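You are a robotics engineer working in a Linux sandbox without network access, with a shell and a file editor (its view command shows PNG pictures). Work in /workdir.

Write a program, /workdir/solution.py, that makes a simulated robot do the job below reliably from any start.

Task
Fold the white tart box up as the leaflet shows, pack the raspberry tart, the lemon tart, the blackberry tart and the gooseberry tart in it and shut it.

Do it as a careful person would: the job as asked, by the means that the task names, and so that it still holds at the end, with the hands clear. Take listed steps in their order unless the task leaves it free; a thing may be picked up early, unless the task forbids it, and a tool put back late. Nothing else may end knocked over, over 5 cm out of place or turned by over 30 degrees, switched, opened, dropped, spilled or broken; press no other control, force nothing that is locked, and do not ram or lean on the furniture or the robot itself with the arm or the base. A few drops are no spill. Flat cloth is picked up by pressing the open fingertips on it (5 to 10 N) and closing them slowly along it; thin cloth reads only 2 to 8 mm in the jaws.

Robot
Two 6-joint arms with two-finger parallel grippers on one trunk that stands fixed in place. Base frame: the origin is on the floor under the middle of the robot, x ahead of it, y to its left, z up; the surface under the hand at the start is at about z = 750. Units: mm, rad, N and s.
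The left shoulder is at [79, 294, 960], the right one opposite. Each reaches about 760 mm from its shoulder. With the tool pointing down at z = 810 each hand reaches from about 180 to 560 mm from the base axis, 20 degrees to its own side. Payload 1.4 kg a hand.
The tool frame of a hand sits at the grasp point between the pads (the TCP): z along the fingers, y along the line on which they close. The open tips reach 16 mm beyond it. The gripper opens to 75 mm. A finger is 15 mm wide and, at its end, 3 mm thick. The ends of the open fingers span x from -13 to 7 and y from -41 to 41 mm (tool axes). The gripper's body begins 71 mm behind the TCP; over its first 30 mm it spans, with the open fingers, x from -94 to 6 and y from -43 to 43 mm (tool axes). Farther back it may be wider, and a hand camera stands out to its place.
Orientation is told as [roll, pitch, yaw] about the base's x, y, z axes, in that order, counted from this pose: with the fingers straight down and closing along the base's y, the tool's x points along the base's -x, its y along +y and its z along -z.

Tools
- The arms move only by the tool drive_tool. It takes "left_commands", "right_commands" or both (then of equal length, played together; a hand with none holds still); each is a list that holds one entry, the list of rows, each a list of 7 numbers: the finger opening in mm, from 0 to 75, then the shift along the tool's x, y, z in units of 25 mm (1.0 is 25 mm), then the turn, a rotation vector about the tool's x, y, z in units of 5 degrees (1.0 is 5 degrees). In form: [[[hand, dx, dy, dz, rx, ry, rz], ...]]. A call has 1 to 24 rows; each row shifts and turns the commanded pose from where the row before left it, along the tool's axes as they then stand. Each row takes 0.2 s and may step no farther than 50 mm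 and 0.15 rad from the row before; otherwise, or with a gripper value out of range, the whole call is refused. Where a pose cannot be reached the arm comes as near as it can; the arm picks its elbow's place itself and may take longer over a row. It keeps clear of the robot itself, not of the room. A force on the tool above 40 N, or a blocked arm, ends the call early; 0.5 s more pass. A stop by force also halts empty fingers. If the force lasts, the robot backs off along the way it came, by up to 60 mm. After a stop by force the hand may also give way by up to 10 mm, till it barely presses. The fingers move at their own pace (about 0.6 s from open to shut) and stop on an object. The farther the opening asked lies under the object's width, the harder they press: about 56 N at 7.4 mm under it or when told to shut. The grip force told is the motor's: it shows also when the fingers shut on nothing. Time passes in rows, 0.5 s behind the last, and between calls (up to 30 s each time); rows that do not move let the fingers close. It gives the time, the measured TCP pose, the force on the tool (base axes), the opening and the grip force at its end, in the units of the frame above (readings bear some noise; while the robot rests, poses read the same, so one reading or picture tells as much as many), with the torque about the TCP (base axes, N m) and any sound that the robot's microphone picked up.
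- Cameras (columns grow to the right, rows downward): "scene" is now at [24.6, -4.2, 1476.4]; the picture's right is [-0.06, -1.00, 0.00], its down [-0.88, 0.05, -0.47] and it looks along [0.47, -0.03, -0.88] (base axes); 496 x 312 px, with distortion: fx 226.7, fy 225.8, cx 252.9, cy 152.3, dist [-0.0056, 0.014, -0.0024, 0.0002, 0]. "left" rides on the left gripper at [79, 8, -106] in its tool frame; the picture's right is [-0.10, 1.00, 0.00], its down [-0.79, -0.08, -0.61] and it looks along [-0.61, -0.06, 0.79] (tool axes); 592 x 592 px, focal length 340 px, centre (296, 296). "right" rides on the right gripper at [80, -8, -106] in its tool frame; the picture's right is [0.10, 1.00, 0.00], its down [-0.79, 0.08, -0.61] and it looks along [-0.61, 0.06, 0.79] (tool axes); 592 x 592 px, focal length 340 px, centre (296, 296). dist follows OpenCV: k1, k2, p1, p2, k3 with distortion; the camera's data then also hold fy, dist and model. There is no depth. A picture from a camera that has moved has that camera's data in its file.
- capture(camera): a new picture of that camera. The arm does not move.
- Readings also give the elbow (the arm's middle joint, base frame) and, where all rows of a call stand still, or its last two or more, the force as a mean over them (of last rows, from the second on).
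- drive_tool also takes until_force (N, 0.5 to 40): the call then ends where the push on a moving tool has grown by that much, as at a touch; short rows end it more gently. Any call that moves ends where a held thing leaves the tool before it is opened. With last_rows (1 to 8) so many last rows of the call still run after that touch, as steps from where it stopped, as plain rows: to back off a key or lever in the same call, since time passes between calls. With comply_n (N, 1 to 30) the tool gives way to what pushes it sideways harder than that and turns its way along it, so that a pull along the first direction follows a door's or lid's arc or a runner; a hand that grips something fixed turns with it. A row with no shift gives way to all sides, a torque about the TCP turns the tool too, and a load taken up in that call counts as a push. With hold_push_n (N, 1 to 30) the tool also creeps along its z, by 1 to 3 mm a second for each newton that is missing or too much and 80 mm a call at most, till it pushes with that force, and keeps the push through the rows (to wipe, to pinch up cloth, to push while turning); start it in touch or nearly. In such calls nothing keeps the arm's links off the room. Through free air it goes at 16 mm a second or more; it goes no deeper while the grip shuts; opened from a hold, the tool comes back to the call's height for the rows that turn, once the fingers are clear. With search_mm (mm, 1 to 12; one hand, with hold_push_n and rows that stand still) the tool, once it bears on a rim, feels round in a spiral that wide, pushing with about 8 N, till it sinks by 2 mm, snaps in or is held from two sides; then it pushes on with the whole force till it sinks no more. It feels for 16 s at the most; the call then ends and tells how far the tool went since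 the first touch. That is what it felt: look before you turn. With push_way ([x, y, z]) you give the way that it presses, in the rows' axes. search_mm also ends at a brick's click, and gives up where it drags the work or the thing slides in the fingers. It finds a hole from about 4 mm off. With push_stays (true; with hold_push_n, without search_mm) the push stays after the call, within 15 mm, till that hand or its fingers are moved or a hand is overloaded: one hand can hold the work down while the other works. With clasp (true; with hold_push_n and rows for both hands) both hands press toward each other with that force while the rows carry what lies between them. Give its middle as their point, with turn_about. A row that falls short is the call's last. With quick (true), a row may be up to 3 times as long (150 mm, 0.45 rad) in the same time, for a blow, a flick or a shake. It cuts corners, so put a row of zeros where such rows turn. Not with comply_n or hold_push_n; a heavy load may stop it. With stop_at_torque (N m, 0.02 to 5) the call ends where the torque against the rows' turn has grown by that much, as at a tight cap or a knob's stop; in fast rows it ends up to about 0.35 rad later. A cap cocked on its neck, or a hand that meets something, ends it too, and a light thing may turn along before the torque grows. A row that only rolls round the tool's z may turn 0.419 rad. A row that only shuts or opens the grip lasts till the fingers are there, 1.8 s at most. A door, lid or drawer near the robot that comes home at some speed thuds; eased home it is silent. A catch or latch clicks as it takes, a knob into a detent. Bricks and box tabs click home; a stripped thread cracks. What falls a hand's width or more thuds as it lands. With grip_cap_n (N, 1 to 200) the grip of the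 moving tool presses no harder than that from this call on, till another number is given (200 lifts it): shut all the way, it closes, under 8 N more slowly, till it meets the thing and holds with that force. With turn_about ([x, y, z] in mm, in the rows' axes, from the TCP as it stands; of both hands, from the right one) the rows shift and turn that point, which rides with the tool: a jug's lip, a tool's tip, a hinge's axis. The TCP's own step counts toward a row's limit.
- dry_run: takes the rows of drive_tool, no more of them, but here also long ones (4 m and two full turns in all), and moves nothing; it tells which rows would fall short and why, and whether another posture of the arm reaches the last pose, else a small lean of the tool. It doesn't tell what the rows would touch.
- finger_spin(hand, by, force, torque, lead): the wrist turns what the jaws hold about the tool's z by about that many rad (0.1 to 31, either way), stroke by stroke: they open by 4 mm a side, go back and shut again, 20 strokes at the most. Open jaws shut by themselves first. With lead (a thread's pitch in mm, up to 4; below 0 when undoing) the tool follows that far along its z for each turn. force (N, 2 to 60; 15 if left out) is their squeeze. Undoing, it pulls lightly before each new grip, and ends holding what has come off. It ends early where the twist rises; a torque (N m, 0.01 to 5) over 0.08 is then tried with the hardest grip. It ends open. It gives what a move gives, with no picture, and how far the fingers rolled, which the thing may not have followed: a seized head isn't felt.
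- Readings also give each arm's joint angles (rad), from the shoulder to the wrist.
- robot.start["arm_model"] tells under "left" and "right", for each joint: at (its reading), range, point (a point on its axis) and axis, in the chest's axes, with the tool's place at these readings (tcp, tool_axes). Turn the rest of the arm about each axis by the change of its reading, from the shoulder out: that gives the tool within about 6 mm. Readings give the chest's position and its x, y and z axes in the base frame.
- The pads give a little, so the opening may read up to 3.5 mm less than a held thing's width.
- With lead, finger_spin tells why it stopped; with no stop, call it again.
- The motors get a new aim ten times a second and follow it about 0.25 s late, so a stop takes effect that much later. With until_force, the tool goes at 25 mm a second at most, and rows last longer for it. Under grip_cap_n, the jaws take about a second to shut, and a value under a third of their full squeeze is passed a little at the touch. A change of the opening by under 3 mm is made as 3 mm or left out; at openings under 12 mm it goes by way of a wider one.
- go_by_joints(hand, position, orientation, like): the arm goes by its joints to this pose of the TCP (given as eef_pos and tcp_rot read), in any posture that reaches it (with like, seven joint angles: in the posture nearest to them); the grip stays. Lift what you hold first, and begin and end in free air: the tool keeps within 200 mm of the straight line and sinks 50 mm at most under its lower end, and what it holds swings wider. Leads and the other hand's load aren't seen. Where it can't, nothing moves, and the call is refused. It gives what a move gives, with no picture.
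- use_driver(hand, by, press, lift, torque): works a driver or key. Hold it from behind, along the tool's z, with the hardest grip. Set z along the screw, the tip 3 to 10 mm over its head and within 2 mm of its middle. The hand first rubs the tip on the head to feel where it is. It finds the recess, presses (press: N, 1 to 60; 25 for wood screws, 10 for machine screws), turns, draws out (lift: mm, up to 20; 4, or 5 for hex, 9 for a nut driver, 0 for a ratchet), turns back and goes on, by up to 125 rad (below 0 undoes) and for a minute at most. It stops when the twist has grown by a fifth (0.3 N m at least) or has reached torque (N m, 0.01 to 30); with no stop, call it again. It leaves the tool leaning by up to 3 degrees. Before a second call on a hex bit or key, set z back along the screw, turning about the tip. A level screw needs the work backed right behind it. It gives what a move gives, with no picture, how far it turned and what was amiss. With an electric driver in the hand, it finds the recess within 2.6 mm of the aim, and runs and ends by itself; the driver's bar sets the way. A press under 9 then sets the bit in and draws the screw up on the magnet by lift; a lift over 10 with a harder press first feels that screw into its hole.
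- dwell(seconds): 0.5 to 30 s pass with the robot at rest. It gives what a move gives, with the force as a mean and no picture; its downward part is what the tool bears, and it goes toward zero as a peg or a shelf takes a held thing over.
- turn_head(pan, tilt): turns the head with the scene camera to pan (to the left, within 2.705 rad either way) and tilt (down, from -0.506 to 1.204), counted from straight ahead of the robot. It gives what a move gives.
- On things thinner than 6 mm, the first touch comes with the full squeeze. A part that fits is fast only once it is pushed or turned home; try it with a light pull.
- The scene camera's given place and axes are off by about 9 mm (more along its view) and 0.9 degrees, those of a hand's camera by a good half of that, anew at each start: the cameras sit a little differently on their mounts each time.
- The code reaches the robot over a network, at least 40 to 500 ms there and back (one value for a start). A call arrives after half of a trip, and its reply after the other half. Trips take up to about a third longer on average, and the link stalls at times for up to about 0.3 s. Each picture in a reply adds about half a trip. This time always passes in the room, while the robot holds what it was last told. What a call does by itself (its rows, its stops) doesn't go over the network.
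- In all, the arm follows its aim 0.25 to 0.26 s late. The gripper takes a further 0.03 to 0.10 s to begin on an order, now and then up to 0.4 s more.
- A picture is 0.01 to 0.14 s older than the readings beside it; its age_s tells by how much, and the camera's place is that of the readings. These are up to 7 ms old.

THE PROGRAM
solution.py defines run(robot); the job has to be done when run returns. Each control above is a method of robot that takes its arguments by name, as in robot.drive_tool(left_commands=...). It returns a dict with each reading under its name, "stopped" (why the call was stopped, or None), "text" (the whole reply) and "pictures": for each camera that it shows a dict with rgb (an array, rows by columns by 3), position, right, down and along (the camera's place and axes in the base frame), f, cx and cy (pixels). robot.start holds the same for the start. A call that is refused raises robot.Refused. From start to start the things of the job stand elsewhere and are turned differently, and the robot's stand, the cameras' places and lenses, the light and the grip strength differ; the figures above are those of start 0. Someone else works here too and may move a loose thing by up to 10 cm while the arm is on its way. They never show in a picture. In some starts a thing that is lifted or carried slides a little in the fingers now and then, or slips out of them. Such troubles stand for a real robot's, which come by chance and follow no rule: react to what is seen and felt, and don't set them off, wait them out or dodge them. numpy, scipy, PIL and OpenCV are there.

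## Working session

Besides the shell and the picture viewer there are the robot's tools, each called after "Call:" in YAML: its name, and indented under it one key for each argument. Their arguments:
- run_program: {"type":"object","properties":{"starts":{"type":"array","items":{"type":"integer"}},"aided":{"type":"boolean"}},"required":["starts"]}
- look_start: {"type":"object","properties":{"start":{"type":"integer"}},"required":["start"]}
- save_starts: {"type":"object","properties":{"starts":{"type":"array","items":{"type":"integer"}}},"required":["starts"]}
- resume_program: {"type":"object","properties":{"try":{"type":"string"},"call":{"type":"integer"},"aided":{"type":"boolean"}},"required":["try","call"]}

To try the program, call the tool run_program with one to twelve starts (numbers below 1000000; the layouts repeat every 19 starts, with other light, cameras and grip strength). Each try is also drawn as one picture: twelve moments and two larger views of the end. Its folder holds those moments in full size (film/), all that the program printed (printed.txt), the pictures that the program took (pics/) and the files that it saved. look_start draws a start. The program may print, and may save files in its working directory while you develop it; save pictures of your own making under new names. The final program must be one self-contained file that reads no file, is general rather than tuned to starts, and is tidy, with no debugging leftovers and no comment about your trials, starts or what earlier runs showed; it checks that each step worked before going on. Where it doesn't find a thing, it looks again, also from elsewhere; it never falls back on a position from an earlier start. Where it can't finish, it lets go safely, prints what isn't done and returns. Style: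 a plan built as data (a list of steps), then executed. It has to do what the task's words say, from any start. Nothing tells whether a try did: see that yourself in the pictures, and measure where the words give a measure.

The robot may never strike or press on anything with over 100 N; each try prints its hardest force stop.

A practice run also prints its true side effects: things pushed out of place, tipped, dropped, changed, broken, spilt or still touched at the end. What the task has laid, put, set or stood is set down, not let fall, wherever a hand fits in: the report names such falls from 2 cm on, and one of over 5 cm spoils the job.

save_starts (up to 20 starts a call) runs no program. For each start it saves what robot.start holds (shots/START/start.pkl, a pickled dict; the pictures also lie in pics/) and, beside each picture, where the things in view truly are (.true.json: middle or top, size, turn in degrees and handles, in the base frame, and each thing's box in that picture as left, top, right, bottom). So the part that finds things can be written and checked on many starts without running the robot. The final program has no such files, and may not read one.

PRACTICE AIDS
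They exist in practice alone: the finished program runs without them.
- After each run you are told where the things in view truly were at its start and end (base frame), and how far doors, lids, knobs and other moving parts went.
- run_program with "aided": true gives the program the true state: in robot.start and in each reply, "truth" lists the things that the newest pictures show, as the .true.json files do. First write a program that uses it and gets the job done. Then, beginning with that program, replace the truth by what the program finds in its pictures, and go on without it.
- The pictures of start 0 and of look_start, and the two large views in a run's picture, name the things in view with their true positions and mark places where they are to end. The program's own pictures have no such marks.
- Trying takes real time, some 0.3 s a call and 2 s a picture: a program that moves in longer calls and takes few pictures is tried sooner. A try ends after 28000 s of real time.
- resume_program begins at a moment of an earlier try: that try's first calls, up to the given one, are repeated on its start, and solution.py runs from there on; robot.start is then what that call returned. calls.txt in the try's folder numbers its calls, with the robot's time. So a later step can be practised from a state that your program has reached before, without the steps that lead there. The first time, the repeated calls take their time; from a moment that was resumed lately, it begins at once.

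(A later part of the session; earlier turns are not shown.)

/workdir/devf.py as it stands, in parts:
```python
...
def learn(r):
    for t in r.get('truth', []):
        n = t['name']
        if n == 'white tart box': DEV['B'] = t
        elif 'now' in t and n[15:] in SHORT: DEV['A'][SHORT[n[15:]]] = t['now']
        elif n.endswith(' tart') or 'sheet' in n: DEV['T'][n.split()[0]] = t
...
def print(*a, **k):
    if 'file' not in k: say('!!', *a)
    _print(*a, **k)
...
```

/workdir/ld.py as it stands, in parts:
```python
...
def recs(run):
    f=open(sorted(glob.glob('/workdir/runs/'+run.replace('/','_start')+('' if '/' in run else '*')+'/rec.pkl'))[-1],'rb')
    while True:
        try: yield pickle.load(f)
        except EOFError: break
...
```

```bash
cd /workdir && cat fin/5_arm.py; sed -n 1,120p fin/1_chain.py
```

```text
# ---------------------------------------------------------------- the arms


class Arm:
    """One arm: its command, and the errors between what its motors read and where it truly is."""

    # Joint offsets, sag of three joints per N m, turn and shift of the camera on its mount.
    PRIOR = np.r_[np.zeros(6), 0.0012, 0.0016, 0.0065, np.zeros(6)]
    SPREAD = np.r_[np.full(6, 0.035), 0.0007, 0.0007, 0.002, np.full(3, 0.007), np.full(3, 4.0)]
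    TIP_CORNER = np.array([5.9, 1.7, 15.7])

    def __init__(self, start, hand):
        self.hand, self.chain, self.errors = hand, Chain(start, hand), self.PRIOR.copy()
        (position, rotation), (eye, axes) = read_pose(start, hand), View(start["pictures"][hand]).pose
        self.mount = rotation.T @ (eye - position), rotation.T @ axes
        self.sightings, self.tips = [], None
        self.offset, self.cap, self.holding = np.zeros(3), 200, False
        self.take_over(start, start[hand + "_width"])

    def take_over(self, reply, width):
        """Goes on from where the hand is."""
        self.q = self.sent = self.joints(reply)
        self.lead, self.trim, self.goal = np.zeros(6), np.zeros(3), self.pose_at(self.q, width)

    def joints(self, reply):
        q = np.array(reply[self.hand + "_joint angles"])[Chain.JOINTS]
        exact = self.chain.inverse(*read_pose(reply, self.hand), q)
        return q if exact is None else exact

    def bend(self, weight, errors):
        return errors[:6] + np.r_[0, errors[6:9], 0, 0] * weight

    def true_pose(self, q):
        return self.chain.forward(q + self.bend(self.chain.weight(q), self.errors))[:2]

    def pose_at(self, q, width):
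        position, rotation = self.true_pose(q)
        return Pose(WORLD.local(position + rotation @ TIP), rotation, width)

    def camera_on(self, position, rotation, errors):
        return position + rotation @ (self.mount[0] + errors[12:]), rotation @ self.mount[1] @ turn(errors[9:12])

    def solve(self, pose, q=None):
        """The motor angles (near q) that truly put the finger tips at this pose, or None."""
        position = WORLD.world(pose.tip) - pose.rotation @ TIP
        first = self.chain.postures(position, pose.rotation) if q is None else q + self.errors[:6]
        true = self.chain.inverse(position, pose.rotation, first)
        return None if true is None else true - self.bend(self.chain.weight(true - self.errors[:6]), self.errors)

    def balls(self, q, width):
        """The hand, wrist and forearm (the last seven) as balls in the base frame, for one posture or many."""
        position, rotation, points, _ = self.chain.forward(q + self.errors[:6])
        hand = hand_balls(width)
        shares = np.linspace(0, 1, 7)[:, None]
        centres = np.concatenate([hand[:, :3] @ np.swapaxes(rotation, -1, -2) + position[..., None, :],
                                  points[..., 4:5, :], points[..., 3:5, :].mean(-2, keepdims=True),
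                                  points[..., 2:3, :] * shares + points[..., 3:4, :] * (1 - shares)], -2)
        radii = np.broadcast_to(np.r_[hand[:, 3], np.full(9, 42.0)][:, None], centres.shape[:-1] + (1,))
        return np.concatenate([centres, radii], -1)

    def cover(self, q, width):
        """Balls that cover all of the arm in a picture."""
        points = self.chain.forward(q + self.errors[:6])[2]
        links = np.r_[np.linspace(points[1], points[2], 8), np.linspace(points[2], points[3], 10)]
        return np.r_[self.balls(q, width) + [0, 0, 0, 9], np.c_[links, np.r_[np.full(8, 70), np.linspace(75, 52, 10)]]]

    def rows_for(self, poses):
        """For each pose of the base frame the row of drive_tool and the arm's state after it."""
        q, lead, sent, rows = self.q, self.lead, self.sent, []
        for pose in poses:
            before, q = q, self.solve(pose.but(shift=self.trim), q)
            if q is None:
                raise Trouble(f"the {self.hand} hand cannot reach far enough")
            lead = np.clip(lead + 2 * (q - before), -Chain.FRICTION, Chain.FRICTION)
            command = q + lead + self.chain.effort(q, pose.push) * (Chain.GIVE + Chain.HIDDEN_GIVE)
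            command = np.clip(command, self.chain.limits[:, 0] + 0.035, self.chain.limits[:, 1] - 0.035)
            step = self.chain.step(sent, command)
            count = int(max(np.linalg.norm(step[:3]) / 46, np.linalg.norm(step[3:]) / 0.143)) + 1
            for part in np.linspace(sent, command, count + 1)[1:]:
                row = np.r_[np.clip(pose.width, 0, 75), self.chain.step(sent, part) / np.repeat([25, np.radians(5)], 3)]
                rows.append((row.tolist(), (q, lead, part, pose)))
                sent = part
        return rows

    def add_sighting(self, q, fit):
        covariance = fit.covariance[3:, 3:] + np.diag(np.repeat([0.003, 0.8], 3) ** 2)
        whiten = np.linalg.inv(np.linalg.cholesky(covariance))
        self.sightings.append((q, self.chain.weight(q), fit.box, *fit.pose, whiten))

    def misfits(self, errors, box):
        """All sightings of the flat blank and of the finger tips against the model, in standard deviations."""
        parts = [(errors - self.PRIOR) / self.SPREAD]
        for q, weight, seen, eye, axes, whiten in self.sightings:
            position, rotation = self.camera_on(*self.chain.forward(q + self.bend(weight, errors))[:2], errors)
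            rotation = seen.rotation @ box.rotation.T @ rotation
            parts.append(whiten @ np.r_[rotvec(rotation @ axes.T), seen.world(box.local(position)) - eye])
        if self.tips:
            lens, pixels, width = self.tips
            corners = np.array([(self.TIP_CORNER + EY * width / 2) * [1, side, 1] for side in (-1, 1)])
            parts.append((project(corners, self.camera_on(np.zeros(3), np.eye(3), errors), *lens) - pixels).ravel())
        return np.concatenate(parts)


def fit_errors(arms, guess):
    """Fits both arms' errors and the blank's place to all sightings; gives that place."""
    spread = np.array([10.0, 10.0, 1.7])

    def misfits(x):
        parts = [arm.misfits(errors, Frame(*x[30:])) for arm, errors in zip(arms, x[:30].reshape(2, -1))]
        return np.concatenate(parts + [(x[30:] - guess.values) / spread])

    first = np.concatenate([arm.errors for arm in arms] + [guess.values])
    scale = np.r_[Arm.SPREAD, Arm.SPREAD, spread]
    x = least_squares(misfits, first, x_scale=scale, loss="soft_l1", f_scale=2.0, max_nfev=20).x
    for arm, errors in zip(arms, x[:30].reshape(2, -1)):
        arm.errors = errors
        arm.goal = arm.pose_at(arm.q, arm.goal.width)
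    return Frame(*x[30:])


def body_gap(balls):
    """How far balls are from the robot's platform and from the arms' feet."""
    x, y, z, radius = np.moveaxis(balls, -1, 0)
    platform = np.hypot(np.maximum(x - 146, 0), np.maximum(z - 835, 0))
    foot = np.hypot(np.maximum(np.hypot(x - 60, np.abs(y) - 300) - 40, 0), np.maximum(z - 990, 0))
    return (np.minimum(platform, foot) - radius).min(-1)
"""Folds the tart box as its leaflet shows, packs the four tarts in it and shuts the lid. Units: mm, N, s."""
import re
from collections import namedtuple
from contextlib import suppress
from copy import copy
from functools import cached_property
from itertools import product

import cv2
import numpy as np
from scipy.ndimage import binary_dilation, binary_opening, distance_transform_edt, map_coordinates, label
from scipy.optimize import least_squares, linear_sum_assignment
from scipy.spatial.transform import Rotation

HANDS = ("left", "right")
OTHER = {"left": "right", "right": "left"}
TABLE = 750.0
CARD = 3.0
DOWN = np.diag([-1.0, 1.0, -1.0])
TIP = np.array([1.0, 0.0, 16.0])
CAMERA = np.array([79.0, 0.0, -122.0])
EX, EY, EZ = np.eye(3)


class Trouble(Exception):
    """Something has not gone as it should."""


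# ---------------------------------------------------------------- poses and kinematics


def turn(vector):
    """The rotation matrix of a rotation vector."""
    x, y, z = vector
    angle = np.sqrt(x * x + y * y + z * z)
    if angle < 1e-9:
        return np.eye(3)
    k = np.array([[0, -z, y], [z, 0, -x], [-y, x, 0]]) / angle
    return np.eye(3) + np.sin(angle) * k + (1 - np.cos(angle)) * k @ k


def about(axis, degrees):
    return turn(np.asarray(axis, float) * np.radians(degrees))


def rotvec(matrix):
    return Rotation.from_matrix(matrix).as_rotvec()


def orthonormal(matrix):
    u, _, vt = np.linalg.svd(matrix)
    return u @ vt


def sin(degrees):
    return np.sin(np.radians(degrees))


def cos(degrees):
    return np.cos(np.radians(degrees))


def attitude(yaw, lean=0.0):
    """A hand that points down. At yaw 0 it closes along Y with its camera at -X; lean lowers the camera's side."""
    return about(EZ, yaw) @ about(EY, -lean) @ DOWN


def hand_balls(width):
    """The hand as balls (x, y, z, radius) in the tool frame."""
    finger = [(1, 1, 12, 4), (-3, 2, 0, 7), (-1, 4, -16, 7), (-16, 4, -14, 8), (-2, 6, -34, 9), (-22, 7, -32, 10),
              (-38, 7, -36, 9), (-3, 10, -54, 10), (-28, 10, -54, 12), (-56, 10, -54, 11), (-84, 10, -60, 11)]
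    balls = [(x, side * (y + width / 2), z, radius) for x, y, z, radius in finger for side in (-1, 1)]
    balls += [(x, y, -80, 17) for x in (-10, -44, -78) for y in (-28, 0, 28)]
    balls += [(-44, 0, z, 31) for z in (-112, -140, -168)] + [(15, 0, -122, 9), (45, 0, -120, 9), (79, 0, -112, 21)]
    return np.array(balls, float)


def placed(balls, position, rotation):
    """Balls of the tool frame for a TCP pose, or for many."""
    centres = balls[..., :3] @ np.swapaxes(rotation, -1, -2) + position[..., None, :]
    return np.concatenate([centres, np.broadcast_to(balls[..., 3:], centres[..., :1].shape)], -1)


def gap_between(a, b):
    """The least distance between two sets of balls."""
    apart = np.linalg.norm(a[..., :, None, :3] - b[..., None, :, :3], axis=-1)
    return (apart - a[..., :, None, 3] - b[..., None, :, 3]).min((-1, -2))


class Frame:
    """A place on the table: x, y and the turn in degrees."""

    def __init__(self, x, y, yaw):
        self.values = np.array([x, y, yaw], float)
        self.origin, self.rotation = np.array([x, y, TABLE]), about(EZ, yaw)

    def world(self, points):
        return np.asarray(points, float) @ self.rotation.T + self.origin

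    def local(self, points):
        return (np.asarray(points, float) - self.origin) @ self.rotation

    def distance(self, other):
        """About how far a corner of the box goes from one place to the other."""
        change = self.values - other.values
        return np.hypot(*change[:2]) + 2 * abs(change[2])


WORLD = Frame(0, 0, 0)


class Pose:
    """The middle of the finger tips, the hand's rotation, its opening and the force that it pushes with."""

    def __init__(self, tip, rotation, width=0.0, push=(0, 0, 0)):
        self.tip, self.rotation = np.array(tip, float), rotation
        self.width, self.push = float(width), np.array(push, float)

    def but(self, tip=None, width=None, push=None, shift=(0, 0, 0)):
        return Pose(np.add(self.tip if tip is None else tip, shift), self.rotation,
```

```bash
cd /workdir && for s in 46 45 48; do echo "--- $s"; ./S 118/$s 20 | ./C | awk '/^!!/{print; n++; if(n>=1) exit} 1' | grep -v "^\* choose" | head -42; done
```

```text
--- 46
== 20 shut the lid #613 t1870 B[405,-88,-7] BW31 FL58 LID-2 NW89
 #614 r g[-134,-326,180] e[0,2,-2] w74.5 G0 F[4,-1,1] B[405,-88,-7] BW31 FL58 LID-2 NW89
 #615 l g[0,111,64] e[-4,4,-3] w0.0 G42 F[-6,1,1] B[405,-88,-7] BW31 FL58 LID-2 NW89
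 #616 l g[0,96,34] e[-2,-1,-3] w0.0 G42 F[-4,0,2] B[405,-88,-7] BW31 FL58 LID-2 NW89
 #617 r g[-21,-320,94] e[-5,3,1] w0.0 G45 F[0,-4,-1] B[405,-88,-7] BW31 FL58 LID-2 NW89
 #619 r g[-10,-64,200] e[0,-2,2] w0.0 G45 F[1,-1,0] B[405,-88,-7] BW31 FL58 LID10 NW89
 #620 r g[-12,-27,164] e[-3,0,0] w0.0 G46 F[0,-3,2] B[405,-87,-8] BW31 FL58 LID30 NW89
 #621 r g[-14,-15,121] e[-2,1,1] w0.0 G45 F[0,-1,4] B[405,-87,-8] BW90 FL58 LID48 NW89
 #622 r g[-16,-12,95] e[-1,2,1] w0.0 G45 F[-2,-1,5] B[405,-87,-8] BW90 FL58 LID62 NW89
 #623 l g[0,141,54] e[0,1,-4] w0.0 G42 F[-1,0,-2] B[405,-87,-8] BW90 FL58 LID62 NW89
 #624 l g[0,78,149] e[-1,-3,-2] w74.0 G0 F[-6,6,-1] B[405,-87,-8] BW90 FL58 LID62 NW89
 #625 l g[0,78,109] e[-1,0,-3] w74.0 G0 F[-3,3,2] B[405,-87,-8] BW90 FL58 LID66 NW89
 #626 r g[-16,-42,125] e[6,0,0] w0.0 G45 F[-1,1,-4] B[405,-87,-8] BW90 FL58 LID66 NW89
 #627 r g[0,-132,70] e[-1,1,0] w49.5 G0 F[-4,1,1] B[405,-87,-8] BW90 FL58 LID66 NW89
 #628 r g[0,-97,40] e[-1,1,-1] w49.5 G0 F[-4,-1,1] B[405,-87,-8] BW90 FL58 LID66 NW89
 #630 l g[0,28,94] e[-4,4,-2] w62.5 G2 F[-5,14,5] B[405,-87,-7] BW85 FL115 LID72 NW89
 #631 l g[0,39,56] e[-3,-3,0] w63.1 G6 F[5,7,8] B[405,-89,-8]z758 BW87 FL114 LID90 NW88
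 #632 l g[0,50,55] e[0,-7,0] w73.0 G0 F[-6,6,1] B[406,-93,-8] BW89 FL90 LID90 NW88
 #633 r g[0,-132,70] e[-1,0,-1] w49.5 G0 F[3,1,-2] B[406,-92,-8] BW89 FL90 LID90 NW88
 #634 l g[0,50,105] e[1,-2,-1] w72.9 G0 F[-3,4,-2] B[406,-92,-8] BW88 FL88 LID91 NW88
 #635 l g[-230,468,180] e[-3,-1,-6] w72.9 G0 F[3,2,0] B[406,-92,-8] BW88 FL88 FWg97 LID91 NW88
 #636 r g[-134,-326,180] e[1,2,-2] w75.0 G0 F[2,0,-1] B[406,-92,-8] BW88 FL88 FWg97 LID91 NW88
 #638 r g[-108,-62,150] e[-4,0,0] w75.0 G0 F[1,0,0] B[406,-92,-8] BW88 FL88 FWg97 LID91 NW88
= #639 hand r45 share0.91 len1176 moved[-3,-1,0] err[-11,-4,1] cam[0,0,-3] BW=91/88 LID=88/91 NW=95/88
* see_lid [91,88,92] B[406,-92,-8] BW88 FL88 FWg97 LID91 NW88
 #640 r g[0,58,111] e[0,1,1] w0.0 G45 F[-7,-5,0] B[406,-92,-8] BW88 FL88 FWg97 LID91 NW88
 #641 r g[0,58,51] e[-2,0,1] w0.0 G45 F[0,-2,3] B[406,-92,-8] BW88 FL88 FWg97 LID92 NW88
 #642 r g[0,58,51] e[-1,0,-2] w0.0 G45 F[-1,0,2] B[406,-92,-8] BW88 FL86 FWg97 LID94 NW88
 #643 r g[0,58,65] e[-2,0,-2] w0.0 G45 F[0,0,-3] B[406,-92,-8] BW88 FL86 FWg97 LID94 NW88
 #644 r g[0,58,111] e[3,2,-2] w0.0 G44 F[0,0,-3] B[406,-92,-8] BW88 FL86 FWg97 LID94 NW88
 #645 r g[-125,-323,180] e[-3,2,-1] w74.5 G0 F[1,0,1] B[406,-92,-8] BW88 FL86 FWg97 LID94 NW88
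 #647 r g[-108,-62,150] e[-4,-1,-1] w74.5 G0 F[2,2,1] B[406,-92,-8] BW88 FL86 FWg97 LID94 NW88
= #648 hand r45 share0.88 len1164 moved[1,6,0] err[-9,3,1] cam[0,0,-4] BW=87/88 LID=93/94 NW=95/88
* see_lid [87,93,92] B[406,-92,-8] BW88 FL86 FWg97 LID94 NW88
!! The box is folded, packed and shut.
--- 45
== 20 shut the lid #529 t1490 B[417,-188,-9] BW36 FL54
* best_place [426,-189,-8]->[365,-180,8] hint(410, -130, 0) worth[18,18,13,20] space17 
 #530 r g[-87,0,91] e[0,0,2] w56.3 G0 F[4,2,-1] B[417,-188,-9] BW36 FL54
= #531 hand r25 share0.96 len436 moved[1,7,-1] err[10,7,0] cam[0,0,5]
 #532 r g[-87,0,36] e[0,-1,3] w56.3 G0 F[0,-1,3] B[417,-188,-9] BW36 FL54
 #533 r g[-87,0,36] e[0,1,1] w2.2 G58 F[1,1,0] B[418,-188,-9] BW36 FL54
 #534 r g[-144,-34,36] e[2,0,2] w2.2 G58 F[3,2,-3] B[360,-188,7] BW36 FL54
 #535 r g[-88,0,36] e[-2,0,2] w2.2 G58 F[5,1,-3] B[356,-188,8] BW36 FL54
 #536 r g[-90,0,91] e[3,2,2] w40.1 G0 F[1,-1,-3] B[356,-188,8] BW36 FL54
 #537 r g[-94,-54,133] e[3,1,3] w75.0 G0 F[2,1,0] B[356,-188,8] BW36 FL54
= #538 hand r45 share0.97 len912 moved[1,-8,1] err[10,0,1] cam[0,0,3]
 #539 r g[-168,-188,180] e[3,2,2] w75.0 G0 F[-2,2,-2] B[356,-188,8] BW36 FL54
 #541 l g[0,111,64] e[-1,2,-1] w0.0 G42 F[-1,5,2] B[356,-188,8] BW36 FL54
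 #542 l g[0,96,34] e[0,2,-2] w0.0 G42 F[-2,4,2] B[356,-188,8] BW36 FL54
 #544 r g[-32,-302,114] e[-1,1,3] w0.0 G39 F[-1,0,2] B[356,-188,8] BW36 FL54
 #546 r g[-10,-64,200] e[1,1,2] w0.0 G38 F[2,-5,1] B[356,-188,8] BW36 FL54 LID12
 #547 r g[-12,-27,164] e[0,1,3] w0.0 G38 F[1,-5,0] B[355,-184,7] BW36 FL54 LID29
 #548 r g[-14,-15,121] e[1,2,4] w0.0 G38 F[-1,-2,3] B[355,-184,7] BW90 FL54 LID46
 #549 r g[-16,-12,95] e[1,3,5] w0.0 G38 F[0,0,4] B[355,-184,7] BW90 FL54 LID60
 #550 l g[0,141,54] e[-2,3,-4] w0.0 G42 F[1,-3,-4] B[355,-184,7] BW90 FL54 LID60
 #552 l g[0,78,149] e[0,-1,0] w73.9 G0 F[-2,9,-2] B[355,-184,7] BW90 FL54 LID61
 #553 l g[0,78,109] e[0,1,-1] w73.9 G0 F[0,-3,2] B[355,-184,7] BW90 FL54 LID68
 #554 r g[-16,-42,125] e[7,-2,3] w0.0 G38 F[1,1,-3] B[355,-184,7] BW90 FL54 LID68
 #555 r g[0,-132,70] e[3,0,3] w49.8 G0 F[-4,3,2] B[355,-184,7] BW90 FL54 LID68
 #556 r g[0,-97,40] e[-1,1,3] w49.8 G0 F[3,-4,-3] B[355,-184,7] BW90 FL54 LID68
 #558 l g[0,28,94] e[-4,8,-4] w62.6 G3 F[-2,16,1] B[358,-193,9] BW86 FL56 LID83
 #559 l g[0,43,56] e[2,-2,6] w62.5 G2 F[0,1,13] B[358,-193,9] BW87 FL-41 LID93
 #560 l g[0,54,55] e[3,-12,4] w73.0 G0 F[-2,8,2] B[356,-184,10] BW88 FL-10 LID91
 #561 r g[0,-132,70] e[1,1,2] w49.8 G0 F[0,0,-3] B[356,-184,10] BW88 FL-10 LID91
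 #562 l g[0,54,105] e[-1,-1,1] w73.0 G0 F[-3,10,-1] B[356,-184,10] BW86 FL-3 LID79 NW97
 #564 l g[-42,602,180] e[2,0,-1] w73.0 G0 F[3,1,1] B[356,-184,10] BW52 FL-2 LID56 NW97
 #565 r g[-168,-188,180] e[0,3,3] w74.8 G0 F[3,-1,2] B[356,-184,10] BW52 FL-2 LID56 NW97
 #567 r g[-184,-68,192] e[0,1,2] w74.8 G0 F[3,-1,2] B[356,-184,10] BW52 FL-2 LID56 NW97
? #568 locate failed r45 B[356,-184,10] BW52 FL-2 LID56 NW97
 #569 r g[-153,21,207] e[1,3,2] w74.8 G0 F[-1,-2,-2] B[356,-184,10] BW52 FL-2 LID56 NW97
? #570 locate failed r45 B[356,-184,10] BW52 FL-2 LID56 NW97
 #571 r g[-184,-180,180] e[1,2,3] w74.8 G0 F[0,1,0] B[356,-184,10] BW52 FL-2 LID56 NW97
= #572 scene r140 share0.87 len1452 moved[0,0,0] err[23,-6,0] cam[0,0,0] IW=99/92 BW=65/52 LID=44/56 FL=58/-2
* see_lid [65,44,58] B[356,-184,10] BW52 FL-2 LID56 NW97
!! shut the lid: the flap is not inside the front wall
--- 48
== 20 shut the lid #522 t1386 B[393,-85,-1] BW31 FL58 LID-2
 #523 r g[-163,-327,180] e[0,1,-1] w74.6 G0 F[3,-1,1] B[393,-85,-1] BW31 FL58 LID-2
 #524 l g[0,111,64] e[-1,2,-2] w0.0 G41 F[-5,1,2] B[393,-85,-1] BW31 FL58 LID-2
 #525 l g[0,96,34] e[-1,-1,0] w0.0 G42 F[-4,2,4] B[393,-85,-1] BW31 FL58 LID-2
 #526 r g[-32,-313,93] e[-3,1,-1] w0.0 G40 F[-1,2,3] B[393,-85,-1] BW31 FL58 LID-2
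 #528 r g[-10,-64,200] e[1,-1,-1] w0.0 G41 F[-2,-2,-2] B[393,-85,-1] BW31 FL58 LID13
 #529 r g[-12,-27,164] e[0,-1,-2] w0.0 G40 F[-1,-1,5] B[392,-78,-2] BW31 FL58 LID30
 #530 r g[-14,-15,121] e[0,0,-1] w0.0 G41 F[-2,-2,4] B[392,-78,-2] BW90 FL58 LID48
 #531 r g[-16,-12,95] e[0,1,1] w0.0 G41 F[0,-2,4] B[392,-78,-2] BW90 FL58 LID62
 #532 l g[0,141,54] e[3,-1,-2] w0.0 G42 F[2,0,-2] B[392,-78,-2] BW90 FL58 LID62
 #533 l g[0,78,149] e[-4,-2,1] w73.9 G0 F[-5,5,-2] B[392,-78,-2] BW90 FL58 LID62
 #534 l g[0,78,109] e[-2,0,0] w73.9 G0 F[-1,0,3] B[392,-78,-2] BW90 FL58 LID66
 #535 r g[-16,-42,125] e[1,0,0] w0.0 G41 F[-1,1,-4] B[392,-78,-2] BW90 FL58 LID66
 #537 r g[0,-132,70] e[-1,0,-1] w49.6 G0 F[-6,2,0] B[392,-78,-2] BW90 FL58 LID66
 #538 r g[0,-97,40] e[-1,-1,-2] w49.6 G0 F[-4,-1,2] B[392,-78,-2] BW90 FL58 LID66
 #540 l g[0,28,94] e[-2,3,1] w62.7 G2 F[-4,15,6] B[392,-79,-2] BW85 FL115 LID72
 #541 l g[0,37,56] e[-2,-3,3] w63.0 G5 F[3,8,10] B[393,-82,-3]z760 BW87 FL114 LID90 NW97
 #542 l g[0,48,55] e[1,-18,12] w75.0 G0 F[-2,10,18] B[394,-85,-3]z761 BW87 FL104 LID88 NW97
 #543 r g[0,-132,70] e[0,0,-2] w49.6 G0 F[0,1,-2] B[394,-86,-3]z766 BW87 FL105 LID91 NW97
 #544 l g[0,48,105] e[-1,0,-2] w75.0 G0 F[1,-1,-3] B[390,-70,-2] BW85 FL81 LID72 NW97
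 #545 l g[-176,473,180] e[1,0,-1] w75.0 G0 F[3,1,0] B[391,-69,-2] BW50 FL67 LID54 NW97
 #546 r g[-163,-327,180] e[0,0,-1] w75.0 G0 F[3,0,0] B[391,-69,-2] BW50 FL67 LID54 NW97
 #548 r g[-177,-71,205] e[-1,-2,-3] w75.0 G0 F[1,0,2] B[391,-69,-2] BW50 FL67 LID54 NW97
= #549 hand r45 share0.87 len1412 moved[24,1,0] err[38,5,1] cam[0,0,-2] BW=47/50 LID=56/54 FL=58/67
* see_lid [47,56,58] B[391,-69,-2] BW50 FL67 LID54 NW97
!! shut the lid: the flap is not inside the front wall
```

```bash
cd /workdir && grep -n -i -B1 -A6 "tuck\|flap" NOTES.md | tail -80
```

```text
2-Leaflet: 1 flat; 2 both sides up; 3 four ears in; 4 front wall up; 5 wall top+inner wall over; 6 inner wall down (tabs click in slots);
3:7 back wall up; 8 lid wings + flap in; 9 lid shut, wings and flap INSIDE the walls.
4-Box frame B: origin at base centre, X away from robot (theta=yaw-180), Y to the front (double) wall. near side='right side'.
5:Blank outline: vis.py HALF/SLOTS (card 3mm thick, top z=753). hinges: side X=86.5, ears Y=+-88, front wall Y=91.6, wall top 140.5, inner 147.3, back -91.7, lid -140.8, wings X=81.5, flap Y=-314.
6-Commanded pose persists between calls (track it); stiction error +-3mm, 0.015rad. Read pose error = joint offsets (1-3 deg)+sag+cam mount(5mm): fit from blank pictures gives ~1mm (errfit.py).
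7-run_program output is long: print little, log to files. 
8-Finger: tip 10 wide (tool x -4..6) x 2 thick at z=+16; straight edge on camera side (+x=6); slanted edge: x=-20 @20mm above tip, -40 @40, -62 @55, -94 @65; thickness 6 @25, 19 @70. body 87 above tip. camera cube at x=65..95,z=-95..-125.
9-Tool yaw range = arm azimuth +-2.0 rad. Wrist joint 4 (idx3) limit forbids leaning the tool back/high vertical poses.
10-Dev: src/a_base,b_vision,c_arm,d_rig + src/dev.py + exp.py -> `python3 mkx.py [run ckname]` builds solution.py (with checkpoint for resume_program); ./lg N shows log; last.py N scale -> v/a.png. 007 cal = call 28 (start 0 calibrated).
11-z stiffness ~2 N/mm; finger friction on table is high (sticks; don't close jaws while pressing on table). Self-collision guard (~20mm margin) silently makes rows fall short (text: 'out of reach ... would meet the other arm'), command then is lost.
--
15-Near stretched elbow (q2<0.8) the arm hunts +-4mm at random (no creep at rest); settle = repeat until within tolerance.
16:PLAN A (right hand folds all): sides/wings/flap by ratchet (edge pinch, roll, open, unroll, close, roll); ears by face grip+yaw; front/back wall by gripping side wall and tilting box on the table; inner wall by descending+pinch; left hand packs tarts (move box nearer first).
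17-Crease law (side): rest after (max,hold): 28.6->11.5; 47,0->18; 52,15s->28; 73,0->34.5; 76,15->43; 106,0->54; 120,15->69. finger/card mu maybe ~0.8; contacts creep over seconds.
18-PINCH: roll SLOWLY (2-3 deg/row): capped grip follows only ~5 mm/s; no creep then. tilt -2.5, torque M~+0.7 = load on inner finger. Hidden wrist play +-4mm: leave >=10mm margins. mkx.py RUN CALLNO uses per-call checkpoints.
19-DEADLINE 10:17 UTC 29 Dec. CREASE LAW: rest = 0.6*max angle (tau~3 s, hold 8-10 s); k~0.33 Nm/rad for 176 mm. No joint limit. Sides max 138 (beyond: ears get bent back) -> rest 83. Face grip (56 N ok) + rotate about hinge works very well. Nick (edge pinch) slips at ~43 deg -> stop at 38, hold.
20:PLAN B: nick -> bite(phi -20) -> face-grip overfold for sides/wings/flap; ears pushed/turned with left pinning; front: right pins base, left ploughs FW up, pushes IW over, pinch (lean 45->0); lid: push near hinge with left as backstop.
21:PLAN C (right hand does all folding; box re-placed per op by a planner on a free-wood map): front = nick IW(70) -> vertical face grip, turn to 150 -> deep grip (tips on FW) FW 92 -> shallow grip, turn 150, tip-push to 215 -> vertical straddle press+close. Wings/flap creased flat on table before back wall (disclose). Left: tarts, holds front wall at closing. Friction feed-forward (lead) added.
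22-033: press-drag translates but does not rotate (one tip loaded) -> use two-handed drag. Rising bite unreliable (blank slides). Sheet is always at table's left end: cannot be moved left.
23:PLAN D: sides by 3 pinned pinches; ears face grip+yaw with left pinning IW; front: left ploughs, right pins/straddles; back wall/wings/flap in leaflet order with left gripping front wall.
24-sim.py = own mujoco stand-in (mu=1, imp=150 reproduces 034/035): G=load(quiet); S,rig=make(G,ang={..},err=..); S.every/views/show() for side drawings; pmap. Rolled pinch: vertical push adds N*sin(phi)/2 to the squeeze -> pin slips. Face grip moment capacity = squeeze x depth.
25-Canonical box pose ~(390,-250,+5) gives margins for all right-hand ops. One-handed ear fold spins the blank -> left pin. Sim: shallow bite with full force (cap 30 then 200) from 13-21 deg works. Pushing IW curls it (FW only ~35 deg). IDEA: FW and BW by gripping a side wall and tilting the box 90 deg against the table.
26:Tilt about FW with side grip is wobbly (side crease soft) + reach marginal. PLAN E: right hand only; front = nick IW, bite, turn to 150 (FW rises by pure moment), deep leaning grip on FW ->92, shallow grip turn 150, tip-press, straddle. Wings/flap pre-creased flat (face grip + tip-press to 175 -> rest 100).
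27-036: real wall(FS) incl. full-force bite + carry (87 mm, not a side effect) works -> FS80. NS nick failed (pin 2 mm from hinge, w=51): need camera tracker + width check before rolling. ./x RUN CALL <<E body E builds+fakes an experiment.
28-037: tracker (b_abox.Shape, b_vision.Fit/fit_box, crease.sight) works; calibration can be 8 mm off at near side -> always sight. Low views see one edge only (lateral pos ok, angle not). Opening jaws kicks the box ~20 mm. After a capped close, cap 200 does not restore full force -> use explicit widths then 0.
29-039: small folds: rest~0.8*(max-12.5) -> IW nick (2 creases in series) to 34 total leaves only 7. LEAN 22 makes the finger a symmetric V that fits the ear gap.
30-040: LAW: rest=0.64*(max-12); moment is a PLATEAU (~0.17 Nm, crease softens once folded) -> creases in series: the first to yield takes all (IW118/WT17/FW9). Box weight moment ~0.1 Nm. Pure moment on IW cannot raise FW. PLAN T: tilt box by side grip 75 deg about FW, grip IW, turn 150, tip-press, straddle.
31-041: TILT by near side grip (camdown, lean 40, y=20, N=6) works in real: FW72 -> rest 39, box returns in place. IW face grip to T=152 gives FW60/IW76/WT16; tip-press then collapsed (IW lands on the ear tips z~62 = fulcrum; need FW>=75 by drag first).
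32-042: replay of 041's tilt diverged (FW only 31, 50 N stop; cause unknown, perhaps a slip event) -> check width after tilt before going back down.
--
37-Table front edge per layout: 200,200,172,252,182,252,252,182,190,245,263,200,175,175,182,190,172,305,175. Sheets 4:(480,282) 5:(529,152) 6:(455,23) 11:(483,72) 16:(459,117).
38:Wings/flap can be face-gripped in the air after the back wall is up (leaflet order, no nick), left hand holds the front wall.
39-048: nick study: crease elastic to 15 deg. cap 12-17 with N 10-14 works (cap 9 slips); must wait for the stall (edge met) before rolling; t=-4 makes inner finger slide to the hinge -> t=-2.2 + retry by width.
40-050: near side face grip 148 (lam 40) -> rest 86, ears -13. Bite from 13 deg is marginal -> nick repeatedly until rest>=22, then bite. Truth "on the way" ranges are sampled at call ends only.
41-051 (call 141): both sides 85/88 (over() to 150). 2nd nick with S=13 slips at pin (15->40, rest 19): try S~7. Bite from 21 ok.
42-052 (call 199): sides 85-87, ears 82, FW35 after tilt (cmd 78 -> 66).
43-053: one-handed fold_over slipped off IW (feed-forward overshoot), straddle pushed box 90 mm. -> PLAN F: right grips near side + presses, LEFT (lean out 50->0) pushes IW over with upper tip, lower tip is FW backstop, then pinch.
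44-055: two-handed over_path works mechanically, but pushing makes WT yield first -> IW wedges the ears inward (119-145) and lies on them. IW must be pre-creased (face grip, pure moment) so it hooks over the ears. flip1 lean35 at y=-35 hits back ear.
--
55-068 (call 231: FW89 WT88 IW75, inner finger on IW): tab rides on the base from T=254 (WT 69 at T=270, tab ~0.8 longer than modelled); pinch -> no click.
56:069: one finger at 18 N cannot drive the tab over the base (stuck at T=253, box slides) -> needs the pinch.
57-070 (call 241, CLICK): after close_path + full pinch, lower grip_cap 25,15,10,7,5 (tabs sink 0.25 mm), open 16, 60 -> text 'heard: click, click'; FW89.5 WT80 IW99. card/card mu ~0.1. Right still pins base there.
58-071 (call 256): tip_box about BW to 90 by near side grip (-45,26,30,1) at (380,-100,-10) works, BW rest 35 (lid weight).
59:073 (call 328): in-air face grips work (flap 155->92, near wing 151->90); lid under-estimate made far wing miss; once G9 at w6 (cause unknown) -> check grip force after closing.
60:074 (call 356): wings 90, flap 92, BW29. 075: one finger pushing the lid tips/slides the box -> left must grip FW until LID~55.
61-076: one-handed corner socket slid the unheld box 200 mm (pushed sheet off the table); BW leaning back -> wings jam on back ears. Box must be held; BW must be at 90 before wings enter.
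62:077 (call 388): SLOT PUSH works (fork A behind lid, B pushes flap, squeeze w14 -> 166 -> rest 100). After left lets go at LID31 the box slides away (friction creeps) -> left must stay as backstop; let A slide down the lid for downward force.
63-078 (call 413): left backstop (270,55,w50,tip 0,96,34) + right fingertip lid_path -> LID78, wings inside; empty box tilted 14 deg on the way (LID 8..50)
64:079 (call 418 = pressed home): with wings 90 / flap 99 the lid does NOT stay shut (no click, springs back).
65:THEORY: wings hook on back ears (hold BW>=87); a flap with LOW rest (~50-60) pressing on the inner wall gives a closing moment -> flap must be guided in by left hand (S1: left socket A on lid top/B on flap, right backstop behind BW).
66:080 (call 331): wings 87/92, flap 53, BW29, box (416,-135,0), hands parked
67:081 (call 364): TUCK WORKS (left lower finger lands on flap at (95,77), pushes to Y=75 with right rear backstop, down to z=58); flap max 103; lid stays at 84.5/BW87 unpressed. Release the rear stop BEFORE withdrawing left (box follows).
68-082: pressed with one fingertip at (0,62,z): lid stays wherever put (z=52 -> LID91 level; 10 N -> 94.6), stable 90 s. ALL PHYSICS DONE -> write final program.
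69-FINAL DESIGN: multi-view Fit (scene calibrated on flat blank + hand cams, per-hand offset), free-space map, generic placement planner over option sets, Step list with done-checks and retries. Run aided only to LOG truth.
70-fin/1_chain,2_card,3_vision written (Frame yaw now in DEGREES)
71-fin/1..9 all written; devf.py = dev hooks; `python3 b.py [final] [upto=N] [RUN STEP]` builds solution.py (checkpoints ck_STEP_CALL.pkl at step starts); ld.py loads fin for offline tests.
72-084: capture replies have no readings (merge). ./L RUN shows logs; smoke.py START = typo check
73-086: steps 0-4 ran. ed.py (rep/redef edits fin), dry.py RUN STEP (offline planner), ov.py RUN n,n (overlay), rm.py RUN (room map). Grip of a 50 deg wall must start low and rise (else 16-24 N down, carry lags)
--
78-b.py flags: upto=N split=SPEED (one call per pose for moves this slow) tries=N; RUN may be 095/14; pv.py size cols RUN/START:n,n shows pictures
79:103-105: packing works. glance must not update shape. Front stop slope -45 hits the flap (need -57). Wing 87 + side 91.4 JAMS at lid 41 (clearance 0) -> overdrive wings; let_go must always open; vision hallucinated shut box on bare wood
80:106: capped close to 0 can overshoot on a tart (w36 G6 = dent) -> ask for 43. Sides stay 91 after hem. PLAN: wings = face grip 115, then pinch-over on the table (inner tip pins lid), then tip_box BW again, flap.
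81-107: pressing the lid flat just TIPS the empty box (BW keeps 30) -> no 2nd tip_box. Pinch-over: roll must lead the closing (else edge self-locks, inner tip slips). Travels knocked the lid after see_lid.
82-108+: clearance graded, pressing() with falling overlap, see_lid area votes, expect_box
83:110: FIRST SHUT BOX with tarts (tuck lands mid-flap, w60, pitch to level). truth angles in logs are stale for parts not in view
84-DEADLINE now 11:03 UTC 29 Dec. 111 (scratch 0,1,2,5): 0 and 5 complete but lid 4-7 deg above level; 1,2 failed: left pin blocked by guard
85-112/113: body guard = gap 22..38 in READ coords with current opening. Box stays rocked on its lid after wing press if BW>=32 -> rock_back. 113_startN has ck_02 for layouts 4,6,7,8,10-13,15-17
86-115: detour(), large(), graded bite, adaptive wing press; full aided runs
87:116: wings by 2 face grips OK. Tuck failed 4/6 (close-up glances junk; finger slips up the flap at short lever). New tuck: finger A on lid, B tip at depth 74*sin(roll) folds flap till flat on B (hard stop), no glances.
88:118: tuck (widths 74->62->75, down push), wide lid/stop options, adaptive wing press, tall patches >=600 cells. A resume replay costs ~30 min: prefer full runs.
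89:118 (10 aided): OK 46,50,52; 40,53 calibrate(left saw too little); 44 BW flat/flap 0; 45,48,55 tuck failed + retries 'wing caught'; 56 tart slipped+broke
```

```bash
cd /workdir && cat ld.py | head -50; python3 - <<'E'
from ld import *
for run,ns in (('118/48',(540,541,542,543,544)),('118/46',(630,631,632))):
    for r in recs(run):
        if r['n'] in ns and 'r' in r:
            print(r['n'], r['r']['text'][:60].replace('\n',' '))
            for t in r['r'].get('truth',[]):
                if t['name']=='white tart box' or t['name'].endswith(' tart'): print('   ',{k:v for k,v in t.items() if k not in('box','size','handles')})
E
```

```text
import glob,pickle,json,time,sys
for f in sorted(glob.glob('/workdir/fin/[0-9]*.py')): exec(compile(open(f).read(),f,'exec'))
np.set_printoptions(linewidth=200,suppress=True,precision=1)
def start_of(s): return pickle.load(open(f'/workdir/shots/{s}/start.pkl','rb'))
def truth_of(s): return {t['name']:t for cam in ('right','left','scene') for t in json.load(open(f'/workdir/shots/{s}/pics/000_{cam}.true.json'))['things']}
def mont(t,n,f='/workdir/v/a.png'):
    t=t+[t[0]*0]*(-len(t)%n); cv2.imwrite(f,np.vstack([np.hstack(t[i:i+n]) for i in range(0,len(t),n)]))
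def rig_of(run,step):
    import zlib,io,builtins
    g=globals(); g['_CLS']={k:v for k,v in g.items() if isinstance(v,type)}; builtins.DEVG=g
    class U(pickle.Unpickler):
        def persistent_load(s,pid): return None
    r=U(io.BytesIO(zlib.decompress(open(sorted(glob.glob('/workdir/runs/'+run.replace('/','_start')+('' if '/' in run else '*')+f'/ck_{step:02d}_*.pkl'))[-1],'rb').read()))).load()[0]
    r.__dict__.setdefault('locked',HEMMED if r.clicks>=2 else {}); r.sheet is None or r.sort_things(); return r
def recs(run):
    f=open(sorted(glob.glob('/workdir/runs/'+run.replace('/','_start')+('' if '/' in run else '*')+'/rec.pkl'))[-1],'rb')
    while True:
        try: yield pickle.load(f)
        except EOFError: break
def view_of(o):
    rgb=cv2.imdecode(o['png'],1); e,a=o['pose']
    v=View(dict(f=o['focal'],cx=o['centre'][0],cy=o['centre'][1],rgb=rgb,position=e,right=a[:,0],down=a[:,1],along=a[:,2]))
    un=lambda b:np.unpackbits(b)[:rgb.shape[0]*rgb.shape[1]].reshape(rgb.shape[:2])>0
    v.hidden=un(o['hidden']); v.backed=un(o['backed']); v.back=lambda f:None; v.grade(None,o['usual']); del v.back
    return v
540 t: 1442.3 left_eef_pos: [390.6, -50.8, 859.5] left_tcp_rot: 
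    {'name': 'white tart box', 'centre': [392.0, -79.0, 752.0], 'yaw': 178.0, 'tilt': 0, 'foot_top_z': [750.0, 754.0]}
    {'name': 'raspberry tart', 'centre': [430.0, -116.0, 763.0], 'yaw': -15.0, 'tilt': 0, 'foot_top_z': [753.0, 773.0]}
    {'name': 'lemon tart', 'centre': [358.0, -110.0, 763.0], 'yaw': 14.0, 'tilt': 0, 'foot_top_z': [753.0, 773.0]}
    {'name': 'blackberry tart', 'centre': [423.0, -48.0, 763.0], 'yaw': -101.0, 'tilt': 0, 'foot_top_z': [754.0, 773.0]}
    {'name': 'gooseberry tart', 'centre': [357.0, -47.0, 763.0], 'yaw': 0.0, 'tilt': 0, 'foot_top_z': [754.0, 773.0]}
541 t: 1446.7 left_eef_pos: [391.1, -44.2, 824.2] left_tcp_rot: 
    {'name': 'white tart box', 'centre': [393.0, -82.0, 760.0], 'yaw': 177.0, 'tilt': 5, 'foot_top_z': [750.0, 770.0]}
    {'name': 'raspberry tart', 'centre': [430.0, -120.0, 768.0], 'yaw': -15.0, 'tilt': 5, 'foot_top_z': [755.0, 780.0]}
    {'name': 'lemon tart', 'centre': [358.0, -113.0, 768.0], 'yaw': 13.0, 'tilt': 5, 'foot_top_z': [755.0, 780.0]}
    {'name': 'blackberry tart', 'centre': [424.0, -52.0, 774.0], 'yaw': -101.0, 'tilt': 5, 'foot_top_z': [762.0, 786.0]}
    {'name': 'gooseberry tart', 'centre': [358.0, -51.0, 774.0], 'yaw': -1.0, 'tilt': 5, 'foot_top_z': [762.0, 785.0]}
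542 t: 1449.9 left_eef_pos: [393.5, -51.0, 832.8] left_tcp_rot: 
    {'name': 'white tart box', 'centre': [394.0, -85.0, 761.0], 'yaw': 177.0, 'tilt': 6, 'foot_top_z': [750.0, 771.0]}
    {'name': 'raspberry tart', 'centre': [431.0, -124.0, 768.0], 'yaw': -16.0, 'tilt': 6, 'foot_top_z': [755.0, 781.0]}
    {'name': 'lemon tart', 'centre': [359.0, -116.0, 768.0], 'yaw': 13.0, 'tilt': 6, 'foot_top_z': [756.0, 781.0]}
    {'name': 'blackberry tart', 'centre': [426.0, -55.0, 775.0], 'yaw': -102.0, 'tilt': 6, 'foot_top_z': [762.0, 787.0]}
    {'name': 'gooseberry tart', 'centre': [359.0, -54.0, 775.0], 'yaw': -1.0, 'tilt': 6, 'foot_top_z': [763.0, 787.0]}
543 t: 1452.3 left_eef_pos: [393.5, -53.0, 831.9] left_tcp_rot: 
    {'name': 'white tart box', 'centre': [394.0, -86.0, 766.0], 'yaw': 177.0, 'tilt': 9, 'foot_top_z': [750.0, 782.0]}
    {'name': 'raspberry tart', 'centre': [431.0, -125.0, 771.0], 'yaw': -16.0, 'tilt': 9, 'foot_top_z': [757.0, 785.0]}
    {'name': 'lemon tart', 'centre': [359.0, -118.0, 772.0], 'yaw': 13.0, 'tilt': 9, 'foot_top_z': [757.0, 786.0]}
    {'name': 'blackberry tart', 'centre': [426.0, -57.0, 782.0], 'yaw': -102.0, 'tilt': 9, 'foot_top_z': [768.0, 796.0]}
    {'name': 'gooseberry tart', 'centre': [359.0, -56.0, 781.0], 'yaw': -1.0, 'tilt': 9, 'foot_top_z': [768.0, 795.0]}
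544 t: 1454.7 left_eef_pos: [391.7, -33.2, 868.1] left_tcp_rot: 
    {'name': 'white tart box', 'centre': [390.0, -70.0, 751.0], 'yaw': 178.0, 'tilt': 0, 'foot_top_z': [750.0, 753.0]}
    {'name': 'raspberry tart', 'centre': [429.0, -104.0, 762.0], 'yaw': -14.0, 'tilt': 0, 'foot_top_z': [753.0, 772.0]}
    {'name': 'lemon tart', 'centre': [355.0, -96.0, 762.0], 'yaw': 14.0, 'tilt': 0, 'foot_top_z': [753.0, 772.0]}
    {'name': 'blackberry tart', 'centre': [422.0, -25.0, 762.0], 'yaw': -102.0, 'tilt': 0, 'foot_top_z': [753.0, 772.0]}
    {'name': 'gooseberry tart', 'centre': [356.0, -23.0, 762.0], 'yaw': -1.0, 'tilt': 0, 'foot_top_z': [753.0, 772.0]}
630 t: 1929.9 left_eef_pos: [403.4, -65.2, 862.6] left_tcp_rot: 
    {'name': 'white tart box', 'centre': [405.0, -87.0, 751.0], 'yaw': 173.0, 'tilt': 0, 'foot_top_z': [750.0, 753.0]}
    {'name': 'raspberry tart', 'centre': [437.0, -133.0, 762.0], 'yaw': -160.0, 'tilt': 0, 'foot_top_z': [753.0, 772.0]}
    {'name': 'lemon tart', 'centre': [366.0, -117.0, 762.0], 'yaw': 180.0, 'tilt': 0, 'foot_top_z': [753.0, 772.0]}
    {'name': 'blackberry tart', 'centre': [439.0, -61.0, 762.0], 'yaw': 165.0, 'tilt': 0, 'foot_top_z': [753.0, 772.0]}
    {'name': 'gooseberry tart', 'centre': [375.0, -52.0, 762.0], 'yaw': 166.0, 'tilt': 0, 'foot_top_z': [753.0, 772.0]}
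631 t: 1934.8 left_eef_pos: [405.6, -57.9, 826.0] left_tcp_rot: 
    {'name': 'white tart box', 'centre': [405.0, -89.0, 758.0], 'yaw': 172.0, 'tilt': 4, 'foot_top_z': [750.0, 766.0]}
    {'name': 'raspberry tart', 'centre': [437.0, -136.0, 766.0], 'yaw': -161.0, 'tilt': 4, 'foot_top_z': [754.0, 778.0]}
    {'name': 'lemon tart', 'centre': [367.0, -120.0, 767.0], 'yaw': 179.0, 'tilt': 4, 'foot_top_z': [755.0, 778.0]}
    {'name': 'blackberry tart', 'centre': [439.0, -64.0, 771.0], 'yaw': 165.0, 'tilt': 4, 'foot_top_z': [760.0, 783.0]}
    {'name': 'gooseberry tart', 'centre': [376.0, -55.0, 771.0], 'yaw': 165.0, 'tilt': 4, 'foot_top_z': [760.0, 783.0]}
632 t: 1938.3 left_eef_pos: [408.5, -56.1, 826.3] left_tcp_rot: 
    {'name': 'white tart box', 'centre': [406.0, -93.0, 751.0], 'yaw': 172.0, 'tilt': 0, 'foot_top_z': [750.0, 753.0]}
    {'name': 'raspberry tart', 'centre': [438.0, -138.0, 762.0], 'yaw': -161.0, 'tilt': 0, 'foot_top_z': [753.0, 772.0]}
    {'name': 'lemon tart', 'centre': [367.0, -121.0, 762.0], 'yaw': 179.0, 'tilt': 0, 'foot_top_z': [753.0, 772.0]}
    {'name': 'blackberry tart', 'centre': [440.0, -64.0, 762.0], 'yaw': 165.0, 'tilt': 0, 'foot_top_z': [753.0, 772.0]}
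    {'name': 'gooseberry tart', 'centre': [376.0, -55.0, 762.0], 'yaw': 165.0, 'tilt': 0, 'foot_top_z': [753.0, 772.0]}
```

```bash
cd /workdir && for s in 46 48 50 52 55; do echo "--- $s"; ./S 118/$s 20 | ./C | awk '/^!!/{print; n++; if(n>=1) exit} 1' | grep -E "at\[0,-97,40\]| r g\[0,-97,40\]| l g\[0,[2-5][0-9],(9[0-9]|5[0-9])\]" | head -6; done
```

```text
--- 46
* choose right comfort81 cost0 at[0,-97,40] 
 #628 r g[0,-97,40] e[-1,1,-1] w49.5 G0 F[-4,-1,1] B[405,-87,-8] BW90 FL58 LID66 NW89
 #630 l g[0,28,94] e[-4,4,-2] w62.5 G2 F[-5,14,5] B[405,-87,-7] BW85 FL115 LID72 NW89
 #631 l g[0,39,56] e[-3,-3,0] w63.1 G6 F[5,7,8] B[405,-89,-8]z758 BW87 FL114 LID90 NW88
 #632 l g[0,50,55] e[0,-7,0] w73.0 G0 F[-6,6,1] B[406,-93,-8] BW89 FL90 LID90 NW88
--- 48
* choose right comfort67 cost0 at[0,-97,40] 
 #538 r g[0,-97,40] e[-1,-1,-2] w49.6 G0 F[-4,-1,2] B[392,-78,-2] BW90 FL58 LID66
 #540 l g[0,28,94] e[-2,3,1] w62.7 G2 F[-4,15,6] B[392,-79,-2] BW85 FL115 LID72
 #541 l g[0,37,56] e[-2,-3,3] w63.0 G5 F[3,8,10] B[393,-82,-3]z760 BW87 FL114 LID90 NW97
 #542 l g[0,48,55] e[1,-18,12] w75.0 G0 F[-2,10,18] B[394,-85,-3]z761 BW87 FL104 LID88 NW97
--- 50
* choose right comfort66 cost0 at[0,-97,40] 
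 #575 r g[0,-97,40] e[6,3,-7] w50.3 G0 F[5,-3,-3] B[439,-126,-7] BW90 FL57 FWg93 LID65 NW89
 #577 l g[0,28,94] e[-3,8,-3] w62.6 G3 F[-5,14,4] B[439,-128,-7] BW85 FL111 FWg93 LID74 NW89
 #578 l g[0,43,56] e[-3,-1,0] w63.2 G5 F[5,3,4] B[439,-130,-8] BW87 FL110 FWg93 LID88 NW88
 #579 l g[0,53,55] e[2,-5,2] w74.8 G0 F[-5,7,2] B[445,-126,-8] BW87 FL88 FWg93 LID91 NW88
--- 52
* choose right comfort54 cost0 at[0,-97,40] 
 #570 r g[0,-97,40] e[-3,3,2] w49.8 G0 F[3,-2,-2] B[381,-122,-2] BW90 FL54 LID65 NW89
 #572 l g[0,28,94] e[1,6,0] w62.6 G3 F[-5,15,6] B[382,-123,-3] BW84 FL116 LID71 NW89
 #573 l g[0,41,56] e[2,-2,1] w63.1 G6 F[3,7,7] B[383,-125,-4]z758 BW87 FL116 LID89 NW89
 #574 l g[0,51,55] e[3,-11,8] w73.6 G12 F[-2,7,11] B[383,-129,-4] BW87 FL99 LID85 NW89
--- 55
* choose right comfort52 cost0 at[0,-97,40] 
 #509 r g[0,-97,40] e[0,-1,0] w50.3 G0 F[4,-1,-2] B[412,-127,-11] BW90 FL58 LID67
 #511 l g[0,28,94] e[-5,6,-5] w62.5 G2 F[-6,11,2] B[412,-130,-11] BW86 FL106 LID76
 #512 l g[0,41,56] e[-5,0,-4] w62.9 G4 F[4,2,4] B[411,-132,-11] BW87 FL105 LID90
 #513 l g[0,52,55] e[0,-21,9] w75.1 G0 F[-6,8,15] B[417,-133,-12]z764 BW87 FL103 LID91
```

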